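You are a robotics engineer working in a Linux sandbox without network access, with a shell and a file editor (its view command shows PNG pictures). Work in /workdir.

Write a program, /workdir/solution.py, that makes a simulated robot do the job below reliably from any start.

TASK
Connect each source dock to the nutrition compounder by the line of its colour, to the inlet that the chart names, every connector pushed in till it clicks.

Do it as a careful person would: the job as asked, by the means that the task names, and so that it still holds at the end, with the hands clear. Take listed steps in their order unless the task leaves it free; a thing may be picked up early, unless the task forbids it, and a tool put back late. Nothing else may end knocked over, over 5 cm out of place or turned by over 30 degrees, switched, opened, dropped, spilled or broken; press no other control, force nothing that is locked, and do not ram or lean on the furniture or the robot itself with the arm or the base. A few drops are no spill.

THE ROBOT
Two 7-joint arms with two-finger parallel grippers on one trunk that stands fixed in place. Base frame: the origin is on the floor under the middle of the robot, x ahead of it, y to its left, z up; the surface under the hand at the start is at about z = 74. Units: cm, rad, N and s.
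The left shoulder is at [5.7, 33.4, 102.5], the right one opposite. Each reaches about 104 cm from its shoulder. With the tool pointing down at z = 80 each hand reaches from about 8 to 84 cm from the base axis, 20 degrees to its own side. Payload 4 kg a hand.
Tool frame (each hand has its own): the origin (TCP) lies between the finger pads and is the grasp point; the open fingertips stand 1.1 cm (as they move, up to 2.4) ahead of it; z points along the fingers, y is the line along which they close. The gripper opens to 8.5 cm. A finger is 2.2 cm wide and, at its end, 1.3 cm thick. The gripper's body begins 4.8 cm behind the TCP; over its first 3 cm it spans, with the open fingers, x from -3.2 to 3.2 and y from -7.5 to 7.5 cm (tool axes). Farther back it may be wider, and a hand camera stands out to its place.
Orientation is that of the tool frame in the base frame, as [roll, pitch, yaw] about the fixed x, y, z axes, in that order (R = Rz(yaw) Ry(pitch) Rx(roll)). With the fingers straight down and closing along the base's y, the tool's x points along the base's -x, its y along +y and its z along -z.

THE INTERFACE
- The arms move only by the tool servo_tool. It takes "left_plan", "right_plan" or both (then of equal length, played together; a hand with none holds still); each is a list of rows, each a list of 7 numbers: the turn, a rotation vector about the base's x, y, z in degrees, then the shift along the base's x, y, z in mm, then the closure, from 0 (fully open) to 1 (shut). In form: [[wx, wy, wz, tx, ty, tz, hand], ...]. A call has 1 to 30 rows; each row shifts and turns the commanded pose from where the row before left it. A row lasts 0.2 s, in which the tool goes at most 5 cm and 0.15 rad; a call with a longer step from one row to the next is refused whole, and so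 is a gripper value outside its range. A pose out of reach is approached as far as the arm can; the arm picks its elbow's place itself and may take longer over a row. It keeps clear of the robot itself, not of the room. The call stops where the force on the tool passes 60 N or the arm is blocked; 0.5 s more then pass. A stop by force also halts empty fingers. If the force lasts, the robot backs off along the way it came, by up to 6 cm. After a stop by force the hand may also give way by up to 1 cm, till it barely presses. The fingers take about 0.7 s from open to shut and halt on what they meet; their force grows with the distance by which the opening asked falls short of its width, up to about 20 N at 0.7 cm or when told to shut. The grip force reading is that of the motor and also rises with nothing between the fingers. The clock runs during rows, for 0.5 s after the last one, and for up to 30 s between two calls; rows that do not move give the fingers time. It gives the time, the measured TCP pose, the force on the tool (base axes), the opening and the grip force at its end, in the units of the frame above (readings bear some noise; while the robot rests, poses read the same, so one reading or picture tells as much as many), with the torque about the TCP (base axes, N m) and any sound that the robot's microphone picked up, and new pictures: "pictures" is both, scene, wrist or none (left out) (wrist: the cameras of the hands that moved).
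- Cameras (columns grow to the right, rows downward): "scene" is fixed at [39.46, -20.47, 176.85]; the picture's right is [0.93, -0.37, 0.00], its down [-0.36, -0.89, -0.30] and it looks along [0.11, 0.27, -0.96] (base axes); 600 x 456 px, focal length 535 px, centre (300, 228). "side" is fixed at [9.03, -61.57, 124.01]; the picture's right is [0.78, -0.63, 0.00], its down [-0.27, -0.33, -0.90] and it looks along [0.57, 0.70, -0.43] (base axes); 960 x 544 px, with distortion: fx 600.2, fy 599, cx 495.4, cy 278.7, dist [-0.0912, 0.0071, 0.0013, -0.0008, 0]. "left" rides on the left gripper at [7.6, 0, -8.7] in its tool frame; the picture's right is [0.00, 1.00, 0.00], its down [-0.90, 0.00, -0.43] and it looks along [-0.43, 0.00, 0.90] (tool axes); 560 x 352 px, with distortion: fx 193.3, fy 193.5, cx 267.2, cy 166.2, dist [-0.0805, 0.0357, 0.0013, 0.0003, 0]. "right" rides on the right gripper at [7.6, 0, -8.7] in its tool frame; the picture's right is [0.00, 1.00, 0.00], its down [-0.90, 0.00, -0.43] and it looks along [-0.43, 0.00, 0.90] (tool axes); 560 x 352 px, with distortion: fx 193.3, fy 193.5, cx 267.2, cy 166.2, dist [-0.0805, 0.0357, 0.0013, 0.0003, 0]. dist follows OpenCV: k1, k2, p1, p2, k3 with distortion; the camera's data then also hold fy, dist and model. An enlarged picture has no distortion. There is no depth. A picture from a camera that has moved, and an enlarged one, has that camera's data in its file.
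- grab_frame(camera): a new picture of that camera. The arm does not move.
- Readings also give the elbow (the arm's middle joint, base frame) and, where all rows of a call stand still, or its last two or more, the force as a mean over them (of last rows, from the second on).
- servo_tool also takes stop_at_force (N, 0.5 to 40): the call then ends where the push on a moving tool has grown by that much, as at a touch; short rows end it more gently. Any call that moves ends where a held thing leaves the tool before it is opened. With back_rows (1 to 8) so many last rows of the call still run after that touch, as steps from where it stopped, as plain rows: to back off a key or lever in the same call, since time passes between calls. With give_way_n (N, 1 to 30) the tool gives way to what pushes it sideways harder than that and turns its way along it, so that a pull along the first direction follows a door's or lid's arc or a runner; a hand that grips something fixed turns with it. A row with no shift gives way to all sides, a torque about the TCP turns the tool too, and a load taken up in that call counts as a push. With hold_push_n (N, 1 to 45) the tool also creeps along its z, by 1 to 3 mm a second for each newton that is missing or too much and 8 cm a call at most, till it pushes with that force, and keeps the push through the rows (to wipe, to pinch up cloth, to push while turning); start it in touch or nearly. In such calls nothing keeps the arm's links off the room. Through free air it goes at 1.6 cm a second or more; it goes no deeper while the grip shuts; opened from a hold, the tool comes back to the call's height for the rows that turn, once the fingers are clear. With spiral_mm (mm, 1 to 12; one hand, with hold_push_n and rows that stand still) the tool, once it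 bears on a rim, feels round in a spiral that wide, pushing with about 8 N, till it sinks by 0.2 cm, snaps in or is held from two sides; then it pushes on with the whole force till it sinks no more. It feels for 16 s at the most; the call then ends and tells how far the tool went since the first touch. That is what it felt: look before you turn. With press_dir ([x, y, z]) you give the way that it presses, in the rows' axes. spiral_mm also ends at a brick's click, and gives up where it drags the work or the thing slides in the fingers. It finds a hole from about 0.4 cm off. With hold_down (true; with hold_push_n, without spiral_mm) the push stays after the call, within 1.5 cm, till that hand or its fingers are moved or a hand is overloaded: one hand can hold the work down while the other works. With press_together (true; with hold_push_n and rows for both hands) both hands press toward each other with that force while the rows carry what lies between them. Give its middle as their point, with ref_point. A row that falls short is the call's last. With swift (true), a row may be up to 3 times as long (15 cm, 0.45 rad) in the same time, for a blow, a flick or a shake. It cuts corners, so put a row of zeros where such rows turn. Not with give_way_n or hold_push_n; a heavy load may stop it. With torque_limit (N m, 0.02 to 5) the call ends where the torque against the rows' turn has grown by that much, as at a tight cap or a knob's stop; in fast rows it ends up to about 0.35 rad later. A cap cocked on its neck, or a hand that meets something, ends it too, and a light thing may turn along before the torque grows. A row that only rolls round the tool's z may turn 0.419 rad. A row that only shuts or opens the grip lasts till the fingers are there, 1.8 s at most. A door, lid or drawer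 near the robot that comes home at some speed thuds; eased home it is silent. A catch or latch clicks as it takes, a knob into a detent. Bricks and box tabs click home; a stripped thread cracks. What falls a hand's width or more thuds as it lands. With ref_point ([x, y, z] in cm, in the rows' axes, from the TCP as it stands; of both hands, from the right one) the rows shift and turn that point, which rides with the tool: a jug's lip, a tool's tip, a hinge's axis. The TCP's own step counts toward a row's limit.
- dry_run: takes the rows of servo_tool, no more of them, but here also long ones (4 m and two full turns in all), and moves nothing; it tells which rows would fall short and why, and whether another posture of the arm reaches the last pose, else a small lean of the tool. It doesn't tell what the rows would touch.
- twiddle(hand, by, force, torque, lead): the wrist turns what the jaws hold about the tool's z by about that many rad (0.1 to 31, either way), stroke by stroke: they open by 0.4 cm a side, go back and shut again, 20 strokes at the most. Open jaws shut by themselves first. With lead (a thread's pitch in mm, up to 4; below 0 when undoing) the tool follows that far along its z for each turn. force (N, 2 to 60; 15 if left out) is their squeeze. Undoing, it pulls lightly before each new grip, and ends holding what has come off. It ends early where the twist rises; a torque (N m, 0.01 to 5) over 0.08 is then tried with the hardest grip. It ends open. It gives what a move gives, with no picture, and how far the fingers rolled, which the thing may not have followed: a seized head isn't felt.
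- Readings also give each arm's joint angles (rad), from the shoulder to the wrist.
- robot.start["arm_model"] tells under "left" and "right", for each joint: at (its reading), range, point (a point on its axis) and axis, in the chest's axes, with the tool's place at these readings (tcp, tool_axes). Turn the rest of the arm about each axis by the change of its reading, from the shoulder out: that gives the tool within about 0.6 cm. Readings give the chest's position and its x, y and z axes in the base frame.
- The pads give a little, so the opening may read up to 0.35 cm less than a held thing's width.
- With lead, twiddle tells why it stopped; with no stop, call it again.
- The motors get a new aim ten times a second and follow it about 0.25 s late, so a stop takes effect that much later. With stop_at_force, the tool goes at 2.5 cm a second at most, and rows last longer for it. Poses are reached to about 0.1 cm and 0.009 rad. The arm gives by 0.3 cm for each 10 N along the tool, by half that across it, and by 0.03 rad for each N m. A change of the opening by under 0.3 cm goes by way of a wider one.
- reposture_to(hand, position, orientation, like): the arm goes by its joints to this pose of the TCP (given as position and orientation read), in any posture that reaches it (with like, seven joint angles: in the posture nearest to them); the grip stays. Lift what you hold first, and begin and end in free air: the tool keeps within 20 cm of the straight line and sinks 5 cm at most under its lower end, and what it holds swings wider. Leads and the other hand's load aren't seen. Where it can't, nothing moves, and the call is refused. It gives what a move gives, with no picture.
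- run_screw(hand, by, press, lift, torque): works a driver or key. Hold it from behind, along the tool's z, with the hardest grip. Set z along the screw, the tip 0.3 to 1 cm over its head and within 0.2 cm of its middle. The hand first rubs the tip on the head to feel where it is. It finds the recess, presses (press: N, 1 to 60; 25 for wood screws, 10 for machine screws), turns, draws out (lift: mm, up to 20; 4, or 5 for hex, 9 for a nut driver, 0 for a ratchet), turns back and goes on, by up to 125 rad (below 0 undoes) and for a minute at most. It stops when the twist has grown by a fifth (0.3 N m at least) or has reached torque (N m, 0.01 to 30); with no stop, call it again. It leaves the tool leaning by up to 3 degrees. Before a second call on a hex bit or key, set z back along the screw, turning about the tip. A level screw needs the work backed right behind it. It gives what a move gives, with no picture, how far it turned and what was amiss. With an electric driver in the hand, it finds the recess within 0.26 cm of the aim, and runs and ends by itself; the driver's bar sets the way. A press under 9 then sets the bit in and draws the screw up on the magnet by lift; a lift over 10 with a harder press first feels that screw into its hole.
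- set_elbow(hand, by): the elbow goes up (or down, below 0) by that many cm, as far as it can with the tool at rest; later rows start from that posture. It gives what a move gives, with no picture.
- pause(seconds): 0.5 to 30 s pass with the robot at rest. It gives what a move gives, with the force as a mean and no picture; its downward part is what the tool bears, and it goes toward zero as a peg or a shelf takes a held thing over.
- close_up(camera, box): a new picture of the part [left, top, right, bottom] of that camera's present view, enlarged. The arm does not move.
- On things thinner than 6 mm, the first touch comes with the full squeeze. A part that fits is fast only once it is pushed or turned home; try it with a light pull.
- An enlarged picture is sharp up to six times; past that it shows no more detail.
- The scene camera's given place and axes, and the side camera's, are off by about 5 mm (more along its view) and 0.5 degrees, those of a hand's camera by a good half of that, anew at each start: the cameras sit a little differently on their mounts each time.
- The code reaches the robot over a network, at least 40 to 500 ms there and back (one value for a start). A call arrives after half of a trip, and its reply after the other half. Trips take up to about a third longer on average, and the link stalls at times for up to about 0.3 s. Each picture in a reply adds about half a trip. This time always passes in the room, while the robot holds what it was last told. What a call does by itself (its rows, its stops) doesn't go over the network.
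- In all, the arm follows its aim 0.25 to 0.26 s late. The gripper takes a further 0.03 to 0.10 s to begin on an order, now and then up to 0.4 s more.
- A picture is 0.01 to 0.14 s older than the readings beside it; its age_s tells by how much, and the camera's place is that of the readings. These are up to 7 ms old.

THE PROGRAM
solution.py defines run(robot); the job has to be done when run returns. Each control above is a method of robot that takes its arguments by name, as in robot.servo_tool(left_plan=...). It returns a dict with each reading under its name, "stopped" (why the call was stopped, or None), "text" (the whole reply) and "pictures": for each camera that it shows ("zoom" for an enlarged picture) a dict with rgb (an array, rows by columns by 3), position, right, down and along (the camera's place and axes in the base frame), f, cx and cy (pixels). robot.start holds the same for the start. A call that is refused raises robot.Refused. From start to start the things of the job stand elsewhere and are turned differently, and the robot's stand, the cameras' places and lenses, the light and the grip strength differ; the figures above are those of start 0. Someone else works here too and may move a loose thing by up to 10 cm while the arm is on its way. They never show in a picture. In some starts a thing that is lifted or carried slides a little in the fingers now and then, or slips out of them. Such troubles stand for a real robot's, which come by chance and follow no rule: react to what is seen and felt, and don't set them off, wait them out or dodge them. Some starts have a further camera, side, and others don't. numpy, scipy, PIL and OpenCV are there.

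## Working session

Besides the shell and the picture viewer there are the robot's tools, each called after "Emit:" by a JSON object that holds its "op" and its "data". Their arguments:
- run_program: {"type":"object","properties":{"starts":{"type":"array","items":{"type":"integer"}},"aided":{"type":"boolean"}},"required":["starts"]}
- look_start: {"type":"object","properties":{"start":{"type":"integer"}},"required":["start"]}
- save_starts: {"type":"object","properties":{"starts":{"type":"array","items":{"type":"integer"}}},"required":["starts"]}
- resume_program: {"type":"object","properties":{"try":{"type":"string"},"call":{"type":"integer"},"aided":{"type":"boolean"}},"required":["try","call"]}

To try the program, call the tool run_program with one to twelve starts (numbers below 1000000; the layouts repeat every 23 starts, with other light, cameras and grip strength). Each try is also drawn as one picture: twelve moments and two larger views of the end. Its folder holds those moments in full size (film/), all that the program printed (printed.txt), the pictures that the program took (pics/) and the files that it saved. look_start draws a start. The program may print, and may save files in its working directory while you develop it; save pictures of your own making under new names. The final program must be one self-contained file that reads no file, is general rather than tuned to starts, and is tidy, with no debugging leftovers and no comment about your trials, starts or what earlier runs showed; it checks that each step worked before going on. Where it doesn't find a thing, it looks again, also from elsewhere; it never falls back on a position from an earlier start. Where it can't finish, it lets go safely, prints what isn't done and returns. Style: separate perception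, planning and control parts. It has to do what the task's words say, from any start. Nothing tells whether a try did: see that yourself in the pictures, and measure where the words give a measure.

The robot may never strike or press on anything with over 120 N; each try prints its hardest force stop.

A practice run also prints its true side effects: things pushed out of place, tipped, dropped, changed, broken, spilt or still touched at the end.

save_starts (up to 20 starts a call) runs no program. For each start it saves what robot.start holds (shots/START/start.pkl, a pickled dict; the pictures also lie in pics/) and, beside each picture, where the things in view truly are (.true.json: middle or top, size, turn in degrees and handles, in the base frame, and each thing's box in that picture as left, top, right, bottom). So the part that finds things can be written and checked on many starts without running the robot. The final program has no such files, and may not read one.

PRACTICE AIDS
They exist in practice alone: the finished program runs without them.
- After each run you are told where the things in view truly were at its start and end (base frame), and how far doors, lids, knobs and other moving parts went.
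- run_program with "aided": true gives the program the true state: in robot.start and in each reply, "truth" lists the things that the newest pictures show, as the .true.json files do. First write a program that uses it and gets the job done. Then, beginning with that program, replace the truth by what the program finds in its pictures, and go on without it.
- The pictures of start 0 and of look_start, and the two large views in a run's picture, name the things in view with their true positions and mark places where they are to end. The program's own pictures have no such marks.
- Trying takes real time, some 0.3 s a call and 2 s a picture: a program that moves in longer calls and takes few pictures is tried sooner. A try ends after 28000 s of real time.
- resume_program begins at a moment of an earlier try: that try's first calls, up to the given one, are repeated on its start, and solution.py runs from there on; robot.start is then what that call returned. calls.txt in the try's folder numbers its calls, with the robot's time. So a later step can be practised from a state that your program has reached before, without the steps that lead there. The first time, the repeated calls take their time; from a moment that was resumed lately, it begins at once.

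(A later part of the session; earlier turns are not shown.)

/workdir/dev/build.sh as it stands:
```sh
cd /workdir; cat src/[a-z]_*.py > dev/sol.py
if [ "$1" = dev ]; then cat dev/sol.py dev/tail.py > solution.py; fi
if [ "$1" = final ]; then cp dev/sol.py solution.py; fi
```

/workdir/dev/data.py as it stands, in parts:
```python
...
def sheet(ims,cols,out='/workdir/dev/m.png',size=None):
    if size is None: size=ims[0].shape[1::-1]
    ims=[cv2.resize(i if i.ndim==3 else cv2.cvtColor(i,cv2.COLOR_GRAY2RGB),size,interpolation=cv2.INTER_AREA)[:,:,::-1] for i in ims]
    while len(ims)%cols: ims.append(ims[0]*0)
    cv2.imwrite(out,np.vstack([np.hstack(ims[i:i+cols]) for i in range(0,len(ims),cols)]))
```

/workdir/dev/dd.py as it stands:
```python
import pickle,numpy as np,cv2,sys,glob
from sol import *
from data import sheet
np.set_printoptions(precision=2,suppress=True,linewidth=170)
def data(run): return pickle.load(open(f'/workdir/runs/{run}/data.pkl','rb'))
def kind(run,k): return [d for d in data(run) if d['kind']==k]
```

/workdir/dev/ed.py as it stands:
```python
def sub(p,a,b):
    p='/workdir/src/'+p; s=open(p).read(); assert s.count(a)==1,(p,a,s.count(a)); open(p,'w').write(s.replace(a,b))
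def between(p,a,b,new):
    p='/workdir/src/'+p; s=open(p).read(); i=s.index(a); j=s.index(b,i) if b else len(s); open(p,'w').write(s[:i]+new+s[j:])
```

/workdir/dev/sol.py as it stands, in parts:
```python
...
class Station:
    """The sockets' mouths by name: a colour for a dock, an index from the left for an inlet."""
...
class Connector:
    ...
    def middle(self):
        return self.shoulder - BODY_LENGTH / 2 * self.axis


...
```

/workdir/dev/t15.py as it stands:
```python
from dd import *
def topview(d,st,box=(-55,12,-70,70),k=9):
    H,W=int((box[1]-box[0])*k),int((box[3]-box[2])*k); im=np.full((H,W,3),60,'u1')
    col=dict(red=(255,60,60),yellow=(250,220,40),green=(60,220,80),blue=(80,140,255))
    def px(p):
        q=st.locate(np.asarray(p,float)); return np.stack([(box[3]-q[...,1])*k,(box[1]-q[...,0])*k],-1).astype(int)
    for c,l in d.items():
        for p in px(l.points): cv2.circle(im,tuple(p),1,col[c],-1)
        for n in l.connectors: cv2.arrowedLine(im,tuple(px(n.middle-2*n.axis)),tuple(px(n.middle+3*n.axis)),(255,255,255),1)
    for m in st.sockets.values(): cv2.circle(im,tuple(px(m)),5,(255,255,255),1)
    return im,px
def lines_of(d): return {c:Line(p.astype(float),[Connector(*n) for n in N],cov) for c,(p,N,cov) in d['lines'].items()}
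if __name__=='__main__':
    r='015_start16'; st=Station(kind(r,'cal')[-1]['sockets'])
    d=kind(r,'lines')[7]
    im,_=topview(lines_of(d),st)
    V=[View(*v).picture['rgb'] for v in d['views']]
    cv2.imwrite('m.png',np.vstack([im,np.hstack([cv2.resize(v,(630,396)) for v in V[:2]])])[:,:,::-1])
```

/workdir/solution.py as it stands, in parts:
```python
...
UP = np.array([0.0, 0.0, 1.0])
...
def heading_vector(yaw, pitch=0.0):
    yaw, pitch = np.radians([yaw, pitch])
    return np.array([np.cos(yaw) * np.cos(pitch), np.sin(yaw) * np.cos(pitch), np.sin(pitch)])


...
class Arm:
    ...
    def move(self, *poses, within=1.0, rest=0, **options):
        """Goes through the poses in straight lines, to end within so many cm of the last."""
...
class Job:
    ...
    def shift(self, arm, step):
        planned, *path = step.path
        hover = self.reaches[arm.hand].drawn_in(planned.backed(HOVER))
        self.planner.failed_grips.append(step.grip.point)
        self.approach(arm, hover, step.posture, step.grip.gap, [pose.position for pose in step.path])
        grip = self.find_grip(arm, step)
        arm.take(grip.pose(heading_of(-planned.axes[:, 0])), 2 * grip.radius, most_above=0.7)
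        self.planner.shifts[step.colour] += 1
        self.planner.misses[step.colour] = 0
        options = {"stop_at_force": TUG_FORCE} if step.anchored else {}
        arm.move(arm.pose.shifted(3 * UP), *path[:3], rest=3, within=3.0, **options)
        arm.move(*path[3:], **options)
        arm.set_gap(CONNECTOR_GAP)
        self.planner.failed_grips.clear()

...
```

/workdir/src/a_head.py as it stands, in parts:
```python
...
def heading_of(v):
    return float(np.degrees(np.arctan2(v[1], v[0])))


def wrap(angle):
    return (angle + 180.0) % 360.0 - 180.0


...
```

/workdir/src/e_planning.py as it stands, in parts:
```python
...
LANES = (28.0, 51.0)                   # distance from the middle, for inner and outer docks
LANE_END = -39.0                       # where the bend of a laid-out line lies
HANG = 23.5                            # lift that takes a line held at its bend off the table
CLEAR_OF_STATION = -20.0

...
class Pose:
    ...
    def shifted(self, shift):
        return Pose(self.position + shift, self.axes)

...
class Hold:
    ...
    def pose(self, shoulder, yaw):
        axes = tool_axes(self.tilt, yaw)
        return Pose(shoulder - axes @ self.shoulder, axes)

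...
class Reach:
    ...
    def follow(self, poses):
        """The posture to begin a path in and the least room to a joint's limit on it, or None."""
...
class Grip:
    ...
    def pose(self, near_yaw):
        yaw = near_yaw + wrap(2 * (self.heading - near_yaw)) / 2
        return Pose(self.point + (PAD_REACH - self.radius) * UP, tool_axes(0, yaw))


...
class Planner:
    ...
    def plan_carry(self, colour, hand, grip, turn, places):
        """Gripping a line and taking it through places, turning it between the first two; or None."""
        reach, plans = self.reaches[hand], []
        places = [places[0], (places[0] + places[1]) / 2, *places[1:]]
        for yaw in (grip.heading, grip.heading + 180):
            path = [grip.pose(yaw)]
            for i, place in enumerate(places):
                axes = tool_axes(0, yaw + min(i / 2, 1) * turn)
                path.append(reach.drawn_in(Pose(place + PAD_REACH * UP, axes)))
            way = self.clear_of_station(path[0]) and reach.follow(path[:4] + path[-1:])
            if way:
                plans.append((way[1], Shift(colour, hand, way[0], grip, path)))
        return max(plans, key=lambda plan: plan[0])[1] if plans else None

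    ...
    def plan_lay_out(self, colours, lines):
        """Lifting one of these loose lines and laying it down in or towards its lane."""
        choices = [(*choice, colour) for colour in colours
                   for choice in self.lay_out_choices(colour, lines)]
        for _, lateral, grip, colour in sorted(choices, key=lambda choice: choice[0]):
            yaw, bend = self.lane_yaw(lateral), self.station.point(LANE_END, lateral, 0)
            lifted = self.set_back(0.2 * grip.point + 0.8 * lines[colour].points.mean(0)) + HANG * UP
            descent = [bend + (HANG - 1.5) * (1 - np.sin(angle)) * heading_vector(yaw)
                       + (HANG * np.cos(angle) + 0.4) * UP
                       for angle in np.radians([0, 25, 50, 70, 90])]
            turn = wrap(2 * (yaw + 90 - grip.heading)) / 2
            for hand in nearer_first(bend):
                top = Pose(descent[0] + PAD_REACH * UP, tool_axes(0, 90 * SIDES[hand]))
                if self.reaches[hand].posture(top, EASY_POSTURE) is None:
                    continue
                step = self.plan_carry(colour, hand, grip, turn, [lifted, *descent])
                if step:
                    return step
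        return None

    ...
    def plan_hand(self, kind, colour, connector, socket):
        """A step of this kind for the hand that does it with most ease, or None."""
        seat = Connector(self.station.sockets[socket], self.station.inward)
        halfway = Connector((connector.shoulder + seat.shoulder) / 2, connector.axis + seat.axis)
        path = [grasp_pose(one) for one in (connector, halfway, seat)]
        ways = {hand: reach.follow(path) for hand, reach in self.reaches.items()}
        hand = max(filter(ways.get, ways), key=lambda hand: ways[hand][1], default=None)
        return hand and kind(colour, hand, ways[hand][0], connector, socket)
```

View /workdir/dev/m.png

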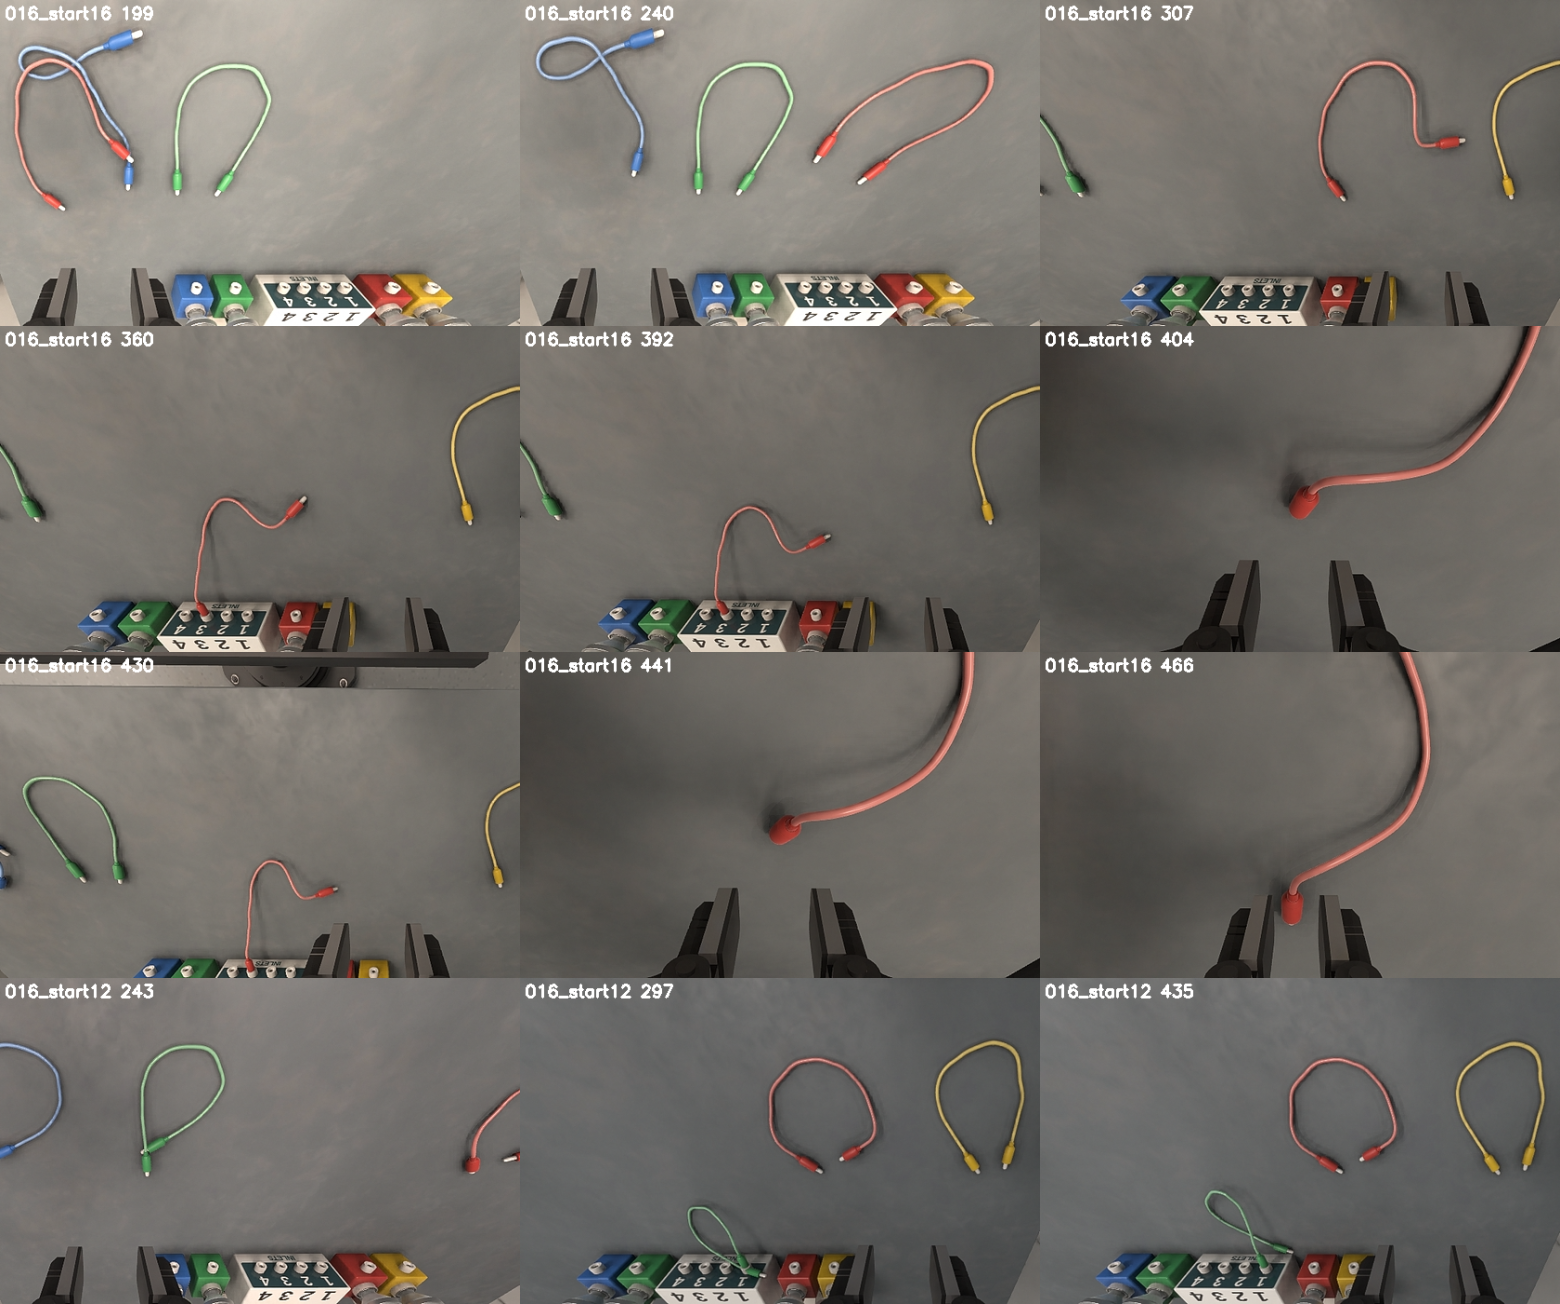

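```bash
cd /workdir/dev && cat > t18.py <<'E'
from t15 import *
import os
ims=[]; W=[]
for r in sorted(os.path.basename(p) for n in sys.argv[1:] for p in glob.glob(f'../runs/{n}_start*')):
    D=data(r); cal=[d for d in D if d['kind']=='cal' and d['sockets']]
    if not cal: continue
    st=Station(cal[-1]['sockets']); S=[d for d in D if d['kind']=='lines' and len(d['views'])==4]; o=[]; seen=Counter()
    for a,b in zip(S,S[1:]):
        s=a.get('step')
        if s and s[0]=='Shift' and not s[3][2]:
            c=s[1]; l=lines_of(b)[c]; l0=lines_of(a)[c]
            if np.linalg.norm(l.points.mean(0)-l0.points.mean(0))<0.5: continue
            seen[c]+=1
            w=np.linalg.norm(l.connectors[0].middle-l.connectors[1].middle) if len(l.connectors)==2 else 0
            N=sorted(l.connectors,key=lambda n:n.middle[1]); toe=wrap(heading_of(N[0].axis)-heading_of(N[-1].axis))
            o.append(f'{c[0]}{seen[c]} {w:.0f}/{toe:.0f}')
            if seen[c]==1: W.append((w,toe))
            lat=s[3][1][1]; im,_=topview(lines_of(b),st,(-46,-8,lat-19,lat+19),4); cv2.putText(im,r[1:3]+r[9:].rjust(3)+' '+str(seen[c]),(2,12),0,.4,(255,255,255)); ims.append(im)
    print(r,' | '.join(o))
W=np.array(W); print(len(W),'width mean %.1f'%W[:,0].mean(),'<6:',(W[:,0]<6).sum(),'toe',np.abs(W[:,1]).mean())
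sheet(ims,10,size=(150,150))
E
python t18.py 013 015 016
```

```text
013_start0 r1 12/20 | b1 8/40 | y1 9/30 | g1 8/50 | g2 6/90 | g3 4/130 | g4 5/130
013_start13 g1 10/30 | r1 13/10 | y1 10/20 | b1 10/20
015_start16 g1 6/40 | y1 9/20 | b1 14/0 | b2 14/0 | r1 14/0 | b3 14/0 | r2 14/-10 | r3 14/10 | r4 14/0
015_start4 g1 7/30 | b1 17/-180 | b2 9/100 | b3 13/50 | y1 7/100
015_start5 b1 11/20 | r1 13/10 | y1 10/20
015_start8 y1 10/20 | g1 10/20 | b1 14/0 | r1 16/20
016_start11 g1 10/20 | y1 9/30 | b1 11/20 | r1 12/10
016_start12 g1 4/60 | y1 6/40 | b1 6/40 | r1 8/110
016_start15 g1 8/30 | r1 13/0 | y1 16/-10 | b1 6/50
016_start16 g1 9/30 | y1 11/10 | b1 19/110 | r1 11/20 | r2 21/-70 | b2 9/-90 | b3 22/-20
016_start3 r1 12/20 | b1 11/20 | g1 29/-70 | y1 9/20
016_start9 g1 21/-150 | r1 26/-50 | g2 18/-160 | b1 3/-70 | g3 19/10 | g4 11/50 | y1 7/30 | r2 6/60 | b2 6/40
46 width mean 11.2 <6: 4 toe 37.39130434782609
```

View /workdir/dev/m.png

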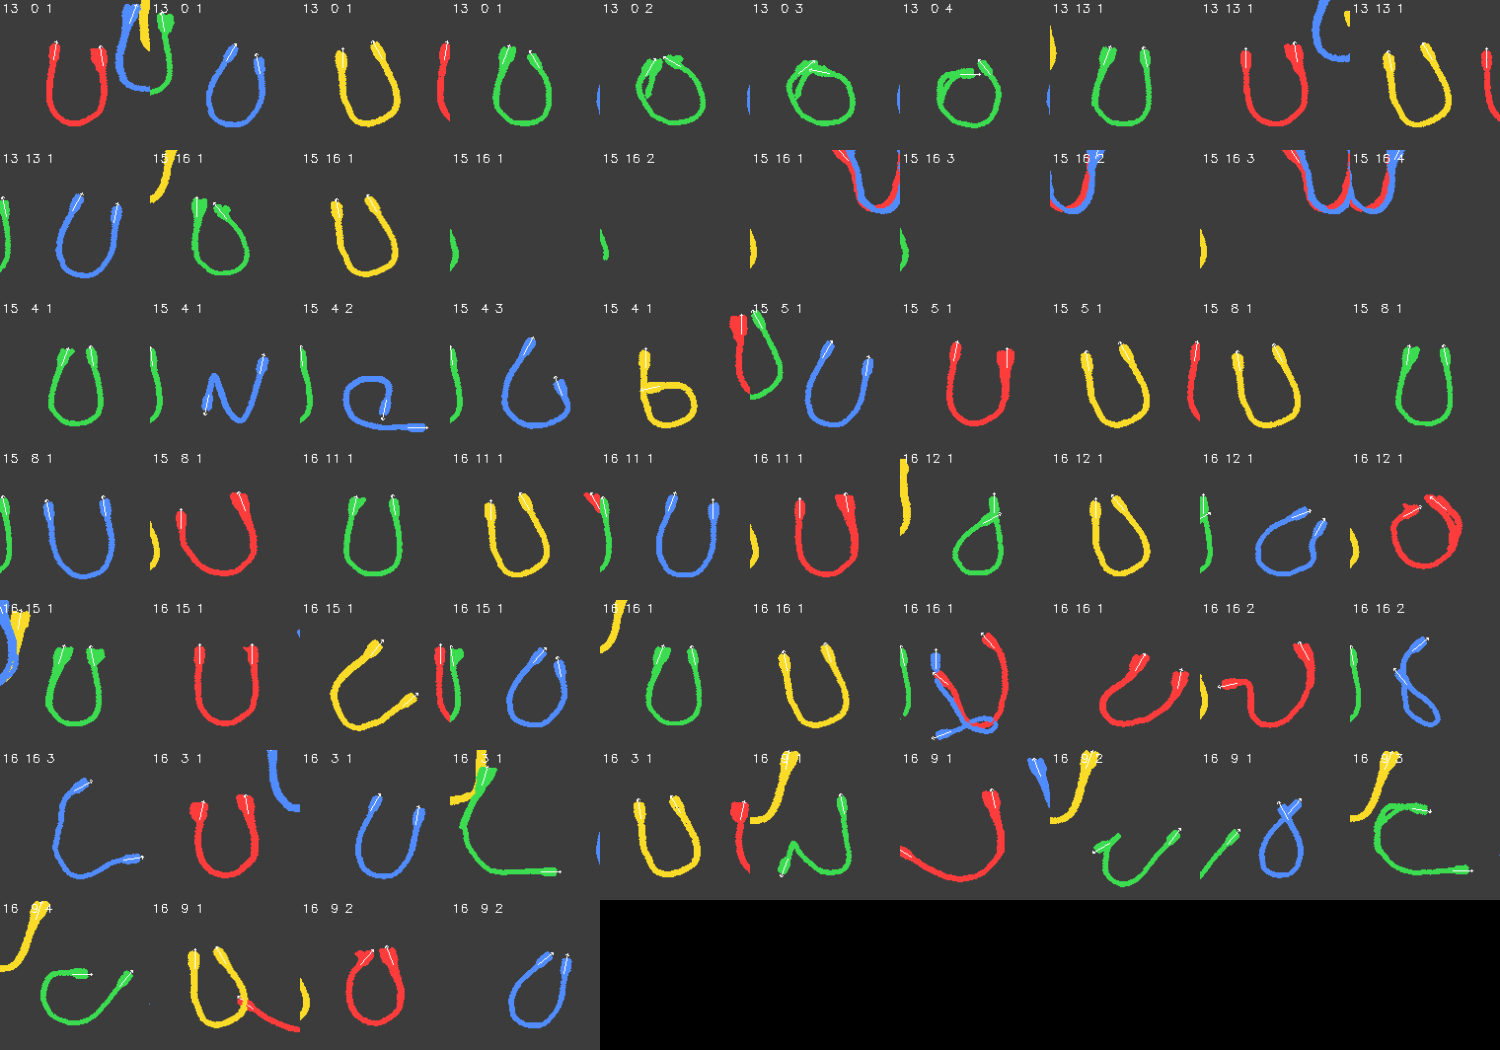

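```bash
cd /workdir/dev && python - <<'E'
from ed import *
p='e_planning.py'
sub(p,"LANE_END = -39.0 ","LANE_END = -42.0 ")
sub(p,"CLEAR_OF_STATION =","TRAIL = 29.0                           # way back while lowering it, so that its ends are dragged\nCLEAR_OF_STATION =")
sub(p,"""            descent = [bend + (HANG - 1.5) * (1 - np.sin(angle)) * heading_vector(yaw)
                       + (HANG * np.cos(angle) + 0.4) * UP
                       for angle in np.radians([0, 25, 50, 70, 90])]
""","""            descent = [bend + TRAIL * heading_vector(yaw) + HANG * UP, bend + 0.4 * UP]
""")
sub(p,"reach.follow(path[:4] + path[-1:])","reach.follow(path)")
sub(p,"arm.move(arm.pose.shifted(3 * UP), *path[:3]","arm.move(arm.pose.shifted(3 * UP), *path[:3]") if 0 else None
E
cd ..; cat >> dev/tail.py <<'E'
_OPT = {}
E
cat > dev/stop_at_plug.py <<'E'
def _stop(self, arm, step): raise SystemExit
Job.plug = _stop
_run0 = run
def run(robot):
    try: _run0(robot)
    except SystemExit: pass
E
sh dev/build.sh dev; cat dev/stop_at_plug.py >> solution.py
```

```text
(no output)
```

Emit:
{"op": "run_program", "data": {"starts": [12,9,4,0], "aided": true}}

```text
start 12: the program ran to its end; ended at 518 s after 243 calls; force stops 0; side effects: none; picture: runs/017_start12/film.png
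truly, at the start (base frame, cm): yellow line middle [46.2, -4.2, 74.3]; yellow connector middle [55.9, 4.9, 74.8], turned -79.0 degrees; yellow connector middle [58.7, -8.8, 74.7], turned -79.0 degrees; red line middle [54.8, 15.7, 74.3]; red connector middle [64.3, 25.0, 74.7], turned -77.0 degrees; red connector middle [67.4, 11.3, 74.7], turned -77.0 degrees; green line middle [49.3, -28.9, 74.3]; green connector middle [62.3, -26.1, 74.7], turned -110.0 degrees; green connector middle [57.6, -39.3, 74.7], turned -110.0 degrees; blue line middle [53.3, 10.5, 74.4]; blue connector middle [65.1, 16.7, 74.7], turned -99.0 degrees; blue connector middle [62.9, 2.9, 74.7], turned -99.0 degrees; saline bottle middle [76.2, -17.0, 87.9], turned -90.0 degrees; sterile water bottle middle [76.2, -25.5, 87.9], turned -90.0 degrees; glucose bottle middle [76.2, 17.0, 87.9], turned -90.0 degrees; amino acid bottle middle [76.2, 25.5, 87.9], turned -90.0 degrees
truly, at the end (base frame, cm): yellow line middle [35.0, 51.8, 74.3]; yellow connector middle [44.0, 60.9, 74.8], turned -76.0 degrees; yellow connector middle [47.5, 50.2, 74.8], turned -66.0 degrees; red line middle [35.0, 11.7, 74.3]; red connector middle [46.0, 18.7, 74.8], turned -91.0 degrees; red connector middle [46.4, 5.4, 74.8], turned -84.0 degrees; green line middle [35.1, -11.7, 74.3]; green connector middle [46.5, -7.4, 74.8], turned -105.0 degrees; green connector middle [46.2, -17.2, 74.8], turned -86.0 degrees; blue line middle [34.6, -52.7, 74.4]; blue connector middle [47.9, -52.5, 74.8], turned -124.0 degrees; blue connector middle [40.3, -63.2, 74.8], turned -122.0 degrees

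start 9: the program ran to its end; ended at 459 s after 205 calls; force stops 0; side effects: none; picture: runs/017_start9/film.png
truly, at the start (base frame, cm): yellow line middle [50.9, -9.0, 74.4]; yellow connector middle [63.4, -5.2, 74.8], turned -106.0 degrees; yellow connector middle [60.2, -18.8, 74.7], turned -105.0 degrees; red line middle [61.7, 35.4, 74.3]; red connector middle [74.9, 33.6, 74.7], turned -129.0 degrees; red connector middle [66.1, 22.8, 74.7], turned -129.0 degrees; green line middle [56.1, -28.1, 74.3]; green connector middle [67.4, -21.1, 74.7], turned -90.0 degrees; green connector middle [67.4, -35.1, 74.7], turned -90.0 degrees; blue line middle [50.7, 1.7, 74.5]; blue connector middle [58.6, 12.0, 74.7], turned -70.0 degrees; blue connector middle [64.0, -0.8, 74.8], turned -71.0 degrees; glucose bottle middle [76.3, 17.0, 87.9], turned -90.0 degrees; saline bottle middle [76.3, -17.0, 87.9], turned -90.0 degrees; sterile water bottle middle [76.3, -25.5, 87.9], turned -90.0 degrees; amino acid bottle middle [76.3, 25.5, 87.9], turned -90.0 degrees
truly, at the end (base frame, cm): yellow line middle [34.7, 52.3, 74.3]; yellow connector middle [44.7, 60.2, 74.8], turned -82.0 degrees; yellow connector middle [46.7, 50.0, 74.8], turned -69.0 degrees; red line middle [35.2, 11.3, 74.3]; red connector middle [46.6, 17.1, 74.8], turned -96.0 degrees; red connector middle [46.5, 5.4, 74.8], turned -85.0 degrees; green line middle [35.1, -11.8, 74.3]; green connector middle [46.8, -7.0, 74.8], turned -98.0 degrees; green connector middle [46.1, -17.1, 74.8], turned -85.0 degrees; blue line middle [34.8, -53.0, 74.3]; blue connector middle [47.4, -50.0, 74.8], turned -111.0 degrees; blue connector middle [43.9, -62.1, 74.8], turned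 -101.0 degrees

start 4: the program ran to its end; ended at 326 s after 146 calls; force stops 0; side effects: none; picture: runs/017_start4/film.png
truly, at the start (base frame, cm): yellow line middle [47.2, 2.5, 74.3]; yellow connector middle [59.6, 7.3, 74.7], turned -100.0 degrees; yellow connector middle [57.0, -6.4, 74.7], turned -100.0 degrees; red line middle [45.0, 27.9, 74.3]; red connector middle [56.8, 34.1, 74.7], turned -94.0 degrees; red connector middle [55.8, 20.2, 74.7], turned -94.0 degrees; green line middle [51.3, -26.1, 74.3]; green connector middle [64.6, -24.9, 74.7], turned -117.0 degrees; green connector middle [58.2, -37.4, 74.7], turned -117.0 degrees; blue line middle [56.8, 15.0, 74.3]; blue connector middle [64.8, 25.7, 74.7], turned -68.0 degrees; blue connector middle [69.9, 12.7, 74.7], turned -68.0 degrees; sterile water bottle middle [76.2, -25.5, 87.9], turned -90.0 degrees; saline bottle middle [76.2, -17.0, 87.9], turned -90.0 degrees; amino acid bottle middle [76.3, 25.5, 87.9], turned -90.0 degrees; glucose bottle middle [76.3, 17.0, 87.9], turned -90.0 degrees
truly, at the end (base frame, cm): yellow line middle [34.9, 52.1, 74.3]; yellow connector middle [44.6, 60.9, 74.8], turned -78.0 degrees; yellow connector middle [46.9, 49.9, 74.8], turned -66.0 degrees; red line middle [45.0, 28.4, 74.3]; red connector middle [56.8, 34.1, 74.8], turned -94.0 degrees; red connector middle [55.8, 23.1, 74.8], turned -81.0 degrees; green line middle [35.0, -12.1, 74.3]; green connector middle [46.5, -8.1, 74.8], turned -103.0 degrees; green connector middle [45.8, -16.6, 74.8], turned -77.0 degrees; blue line middle [35.0, -53.5, 74.3]; blue connector middle [47.0, -50.7, 74.8], turned -109.0 degrees; blue connector middle [45.2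, -60.6, 74.8], turned -93.0 degrees

start 0: the program ran to its end; ended at 348 s after 138 calls; force stops 0; side effects: none; picture: runs/017_start0/film.png
truly, at the start (base frame, cm): yellow line middle [55.5, 9.2, 74.3]; yellow connector middle [68.0, 13.8, 74.7], turned -102.0 degrees; yellow connector middle [65.1, 0.1, 74.7], turned -102.0 degrees; red line middle [48.9, 31.3, 74.3]; red connector middle [56.6, 42.2, 74.7], turned -67.0 degrees; red connector middle [62.1, 29.3, 74.7], turned -67.0 degrees; green line middle [45.0, -25.0, 74.3]; green connector middle [55.0, -16.3, 74.7], turned -81.0 degrees; green connector middle [57.3, -30.1, 74.7], turned -80.0 degrees; blue line middle [46.7, 15.6, 74.4]; blue connector middle [59.7, 18.3, 74.7], turned -110.0 degrees; blue connector middle [54.9, 5.1, 74.8], turned -110.0 degrees; amino acid bottle middle [76.3, 30.5, 87.9], turned -90.0 degrees; glucose bottle middle [76.3, 22.0, 87.9], turned -90.0 degrees; saline bottle middle [76.3, -12.0, 87.9], turned -90.0 degrees; sterile water bottle middle [76.3, -20.5, 87.9], turned -90.0 degrees
truly, at the end (base frame, cm): yellow line middle [35.1, 57.1, 74.3]; yellow connector middle [45.3, 63.8, 74.8], turned -87.0 degrees; yellow connector middle [47.2, 54.7, 74.8], turned -70.0 degrees; red line middle [34.9, 16.7, 74.3]; red connector middle [46.5, 22.9, 74.8], turned -95.0 degrees; red connector middle [45.9, 10.4, 74.8], turned -85.0 degrees; green line middle [45.0, -25.0, 74.3]; green connector middle [55.0, -16.3, 74.7], turned -81.0 degrees; green connector middle [57.3, -30.1, 74.7], turned -80.0 degrees; blue line middle [34.5, -48.5, 74.3]; blue connector middle [46.9, -45.8, 74.8], turned -111.0 degrees; blue connector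 middle [43.7, -57.5, 74.8], turned -102.0 degrees
```

```bash
cd /workdir/dev && python t18.py 017
```

```text
017_start0 b1 12/10 | y1 9/20 | r1 12/10
017_start12 y1 11/10 | b1 13/0 | g1 11/20 | r1 11/20 | g2 11/10 | r2 10/20 | g3 10/10
017_start4 b1 10/20 | y1 11/10 | g1 10/20 | g2 11/10
017_start9 y1 10/10 | b1 13/10 | r1 13/10 | g1 9/20 | g2 10/10 | g3 11/20 | g4 10/10
14 width mean 11.2 <6: 0 toe 13.571428571428571
```

View /workdir/dev/m.png

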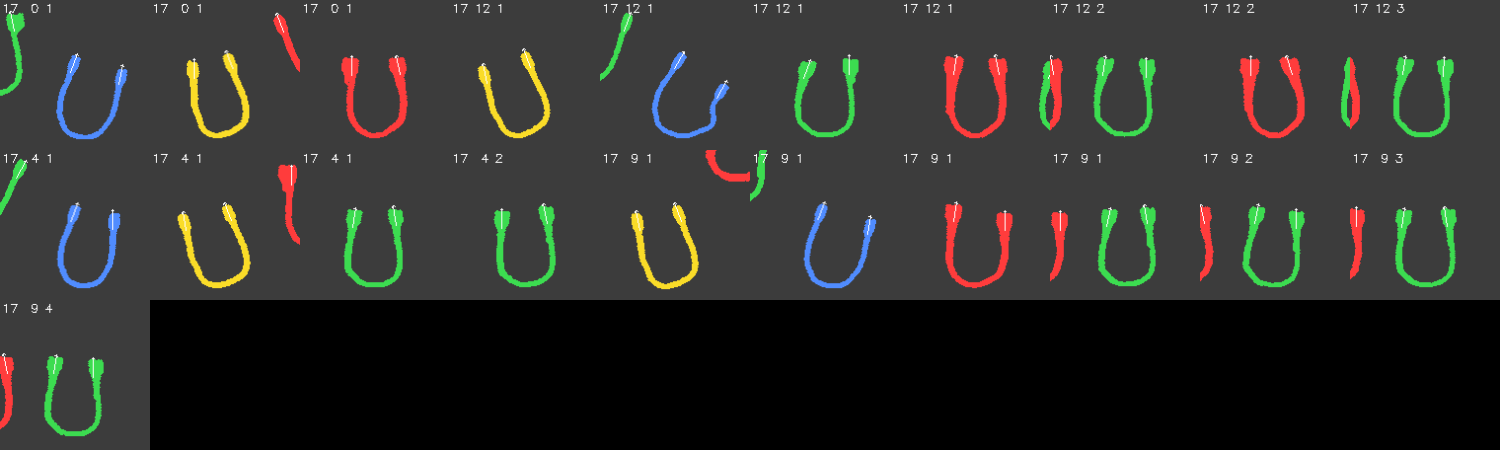

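```bash
cd /workdir; wc -l src/*; cat src/a_head.py src/b_view.py
```

```text
   77 src/a_head.py
  174 src/b_view.py
  209 src/c_station.py
  172 src/d_lines.py
  390 src/e_planning.py
  162 src/f_control.py
  374 src/g_job.py
 1558 total
"""Connects each source dock to the nutrition compounder by the line of its colour.

The hand cameras measure the sockets and read the chart. Each line is then laid out in a lane of
its own and plugged in, inlet end first. Lengths are in cm, forces in N, named angles in degrees.
"""
from collections import Counter
from contextlib import suppress
from dataclasses import dataclass, replace
from functools import cached_property
from itertools import permutations, product

import cv2
import numpy as np
from scipy import ndimage
from scipy.optimize import least_squares
from scipy.spatial import cKDTree
from scipy.spatial.transform import Rotation

# ---------------------------------------------------------------------------------------------
# The equipment
# ---------------------------------------------------------------------------------------------

HUES = {"red": (340, 20), "yellow": (32, 68), "green": (100, 162), "blue": (198, 240)}
SIDES = {"left": 1, "right": -1}
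UP = np.array([0.0, 0.0, 1.0])
CIRCLE = np.array([(np.cos(a), np.sin(a)) for a in np.radians(np.arange(0, 360, 10))])

SOCKET_LENGTH = 1.5
SOCKET = ([(0.0, 1.07), (SOCKET_LENGTH, 1.07)],)
SOCKET_HEIGHT = 5.0                    # of its axis over the table
DOCK_SIZE = 7.0
DOCK_SEEN_AT = 2.0                     # height of the middle of what its bottle leaves in view
TUBE_RADIUS = 0.25
BODY_RADIUS = 0.75
BODY_LENGTH = 2.7
# A connector's convex parts as (place along the axis, radius), from the shoulder that seats.
CONNECTOR = ([(0.0, 0.75), (-2.4, 0.75), (-2.95, 0.45)], [(-2.9, 0.42), (-3.65, 0.38)])
# The rims seen of a held connector as (place along the axis, radius, angles from the top).
HELD_RIMS = ((-0.03, 0.75, range(5, 75, 10)), (-2.4, 0.75, range(95, 140, 10)),
             (-3.3, 0.4, [90]), (-3.6, 0.38, [90, 110]))

CAMERA_IN_TOOL = np.array([7.6, 0.0, -8.7])
PAD_HALF_WIDTH = 1.1
FINGER_THICKNESS = 1.3
PAD_REACH = 2.35                       # of the nearly shut fingertips beyond the TCP
STROKE = 8.5
CONNECTOR_GAP, TUBE_GAP = 2.7, 1.7     # between the fingers as they go down
# Points on the outside of the half open gripper, from slices (least x, most x, half width, z).
GRIPPER = np.array([(x, y, z) for *xs, half_width, z in
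                    ((-1.1, 1.1, 2.7, 2.35), (-1.1, 1.1, 2.7, 0.0), (-1.4, 1.4, 4.5, -2.0),
                     (-2.0, 2.0, 7.5, -3.7), (-5.5, 9.8, 4.5, -8.6))
                    for x in xs for y in np.linspace(-half_width, half_width, 7)])


def unit(v):
    return v / np.linalg.norm(v, axis=-1, keepdims=True)


def heading_vector(yaw, pitch=0.0):
    yaw, pitch = np.radians([yaw, pitch])
    return np.array([np.cos(yaw) * np.cos(pitch), np.sin(yaw) * np.cos(pitch), np.sin(pitch)])


def heading_of(v):
    return float(np.degrees(np.arctan2(v[1], v[0])))


def wrap(angle):
    return (angle + 180.0) % 360.0 - 180.0


def tool_axes(tilt, yaw=0.0, roll=0.0):
    """Axes of a tool that points down, leant forward by tilt, rolled sideways and turned by yaw."""
    turn = Rotation.from_euler("ZXY", [yaw, roll, -tilt], degrees=True)
    return turn.as_matrix() @ np.diag([-1.0, 1.0, -1.0])


# ---------------------------------------------------------------------------------------------
# Perception
# ---------------------------------------------------------------------------------------------

class View:
    """An undistorted picture; mount is the camera's true shift and turn from its given pose."""

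    def __init__(self, picture, hand, mount=np.zeros(6)):
        self.picture, self.hand = picture, hand
        given = np.array([picture["right"], picture["down"], picture["along"]])
        self.origin = np.asarray(picture["position"]) + mount[:3] @ given
        self.axes = Rotation.from_rotvec(mount[3:]).as_matrix() @ given
        self.focal = picture["f"]
        self.centre = np.array([picture["cx"], picture["cy"]]) - 0.5

    @cached_property
    def rgb(self):
        """The picture, balanced so that its greyish parts are grey."""
        rgb = cv2.GaussianBlur(self.picture["rgb"].astype(np.float32), (0, 0), 0.7)
        high, low = rgb.max(2), rgb.min(2)
        grey = rgb[(high - low < 0.35 * high) & (low > 25) & (high < 250)]
        if len(grey) < 100:
            return rgb
        gain = np.median(grey.mean(1, keepdims=True) / grey, axis=0)
        return np.minimum(rgb * gain, 255 * gain.min()).astype(np.float32)

    @cached_property
    def saturation(self):
        return saturation(self.rgb)

    def project(self, points):
        local = (points - self.origin) @ self.axes.T
        return self.centre + self.focal * local[..., :2] / np.maximum(local[..., 2:], 1e-3)

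    def ray(self, pixels):
        return unit((pixels - self.centre) / self.focal @ self.axes[:2] + self.axes[2])

    def at_height(self, pixels, z):
        rays = self.ray(pixels)
        return self.origin + rays * (z - self.origin[2]) / np.minimum(rays[..., 2:], -1e-3)

    def pixels_per_cm(self, points):
        return self.focal / ((points - self.origin) @ self.axes[2])

    def sample(self, points):
        """The colours seen at a grid of points; black where they are out of view."""
        pixels = self.project(points).astype(np.float32)
        return cv2.remap(self.rgb, pixels[..., 0], pixels[..., 1], cv2.INTER_LINEAR)


class Plane:
    """A raster of cells on a plane, spanning +-half_size along its two axes."""

    def __init__(self, middle, across, down, half_size, cells_per_cm):
        self.scale = cells_per_cm
        self.steps = np.array([across, down]) / cells_per_cm
        self.corner = middle - half_size[0] * across - half_size[1] * down
        columns, rows = (np.arange(round(2 * half * cells_per_cm) + 1) for half in half_size)
        self.points = self.point(np.stack(np.meshgrid(columns, rows), axis=-1))

    def point(self, cell):
        return self.corner + cell @ self.steps


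def pick(image, pixels):
    """The values of a one-channel image between its pixels."""
    return ndimage.map_coordinates(image, [pixels[..., 1], pixels[..., 0]], float, 1, "nearest")


def saturation(rgb):
    high = rgb.max(-1)
    return (high - rgb.min(-1)) / (high + 4.0)


def colour_mask(rgb, colour, least_saturation):
    low, high = HUES[colour]
    hue = cv2.cvtColor(rgb, cv2.COLOR_RGB2HSV)[..., 0]
    return ((hue - low) % 360 < (high - low) % 360) & (saturation(rgb) > least_saturation)


def colourfulness(rgb, colour):
    return saturation(rgb) * colour_mask(rgb, colour, 0.0)


def thick_parts(mask, radius):
    """What remains of a mask where a disc of this radius (in cells) fits into it."""
    core = ndimage.distance_transform_edt(mask) > radius
    return ndimage.distance_transform_edt(~core) <= radius if core.any() else core


def blobs(mask, least_area=1):
    """The connected parts of a mask, largest first, each as an array of (column, row)."""
    labels, _ = ndimage.label(mask)
    parts = [np.argwhere(labels[box] == i + 1)[:, ::-1] + [box[1].start, box[0].start]
             for i, box in enumerate(ndimage.find_objects(labels))]
    return sorted((part for part in parts if len(part) >= least_area), key=len, reverse=True)


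def thinned(points, spacing):
    """One of the points in each cell of a level grid."""
    cells = np.round(points[:, :2] / spacing) @ [1, 1j]
    return points[np.unique(cells, return_index=True)[1]]


def distances(points, others):
    """From each point to the nearest of the others."""
    return cKDTree(others).query(points)[0] if len(others) else np.full(len(points), np.inf)


def long_axis(points):
    return np.linalg.svd(points - points.mean(0), full_matrices=False)[2][0]


def triangulate(origins, rays):
    """The point nearest to some rays, and its largest distance from them."""
    normal = [np.eye(3) - np.outer(ray, ray) for ray in rays]
    point = np.linalg.lstsq(sum(normal), sum(n @ o for n, o in zip(normal, origins)), rcond=None)[0]
    return point, max(np.linalg.norm(n @ (point - o)) for n, o in zip(normal, origins))


def silhouettes(view, parts, origin, axis):
    """The outline of each convex part of a turned solid, as corners and outward side normals."""
    side = unit(np.array([axis[1], -axis[0], 0.0]))
    ring = CIRCLE @ np.array([side, unit(UP - axis[2] * axis)])
    outlines = []
    for part in parts:
        pixels = view.project(np.vstack([origin + s * axis + r * ring for s, r in part]))
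        corners = pixels[cv2.convexHull(pixels.astype(np.float32), returnPoints=False)[:, 0]]
        outlines.append((corners, unit(np.roll(corners, -1, 0) - corners)[:, ::-1] * [1, -1]))
    return outlines


def distance_outside(outlines, pixels):
    return np.min([(pixels @ normals.T - (corners * normals).sum(1)).max(1)
                   for corners, normals in outlines], axis=0)


def find_edges(image, outlines, reach):
    """Where the image falls most steeply across the outlines, and by how much."""
    steps = np.arange(-reach - 4, reach + 4, 0.25)
    paths = []
    for corners, normals in outlines:
        loop = np.vstack([corners, corners[0]])
        run = np.append(0, np.cumsum(np.linalg.norm(np.diff(loop, axis=0), axis=1)))
        at = np.linspace(0, run[-1], 60, endpoint=False)
        points = np.column_stack([np.interp(at, run, values) for values in loop.T])
        across = normals[np.searchsorted(run, at, "right") - 1]
        free = distance_outside(outlines, points) > -0.1
        paths.append(points[free, None] + across[free, None] * steps[:, None])
    paths = np.vstack(paths)
    falls = -ndimage.gaussian_filter1d(pick(image, paths), 4.0, order=1) * (np.abs(steps) <= reach)
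    best = np.arange(len(falls)), (falls * (1 - 0.5 * (steps / reach) ** 2)).argmax(1)
    return paths[best], falls[best]


def fit_solid(view, image, parts, place, spread, reaches):
    """Fits a solid that is bright in the image. place(x) gives its origin and axis, where x is
    expected within about spread of zero. Returns x and the share of the outline that is met."""
    spread = np.asarray(spread)
    x = np.zeros(len(spread))
    pixels_per_cm = view.pixels_per_cm(place(x)[0])
    for reach in reaches:
        edges, falls = find_edges(image, silhouettes(view, parts, *place(x)), reach * pixels_per_cm)
        weights = np.clip(falls / (0.5 * np.percentile(falls, 75) + 1e-9), 0, 1)
        slack = max(0.7, 0.25 * reach * pixels_per_cm)

        def misses(x):
            return distance_outside(silhouettes(view, parts, *place(x)), edges) / slack

        x = least_squares(lambda x: np.append(weights * np.arctan(misses(x)), x / spread),
                          x, x_scale=spread, max_nfev=12, ftol=1e-3).x
    return x, np.mean((np.abs(misses(x)) < 2) & (weights > 0.3))
```

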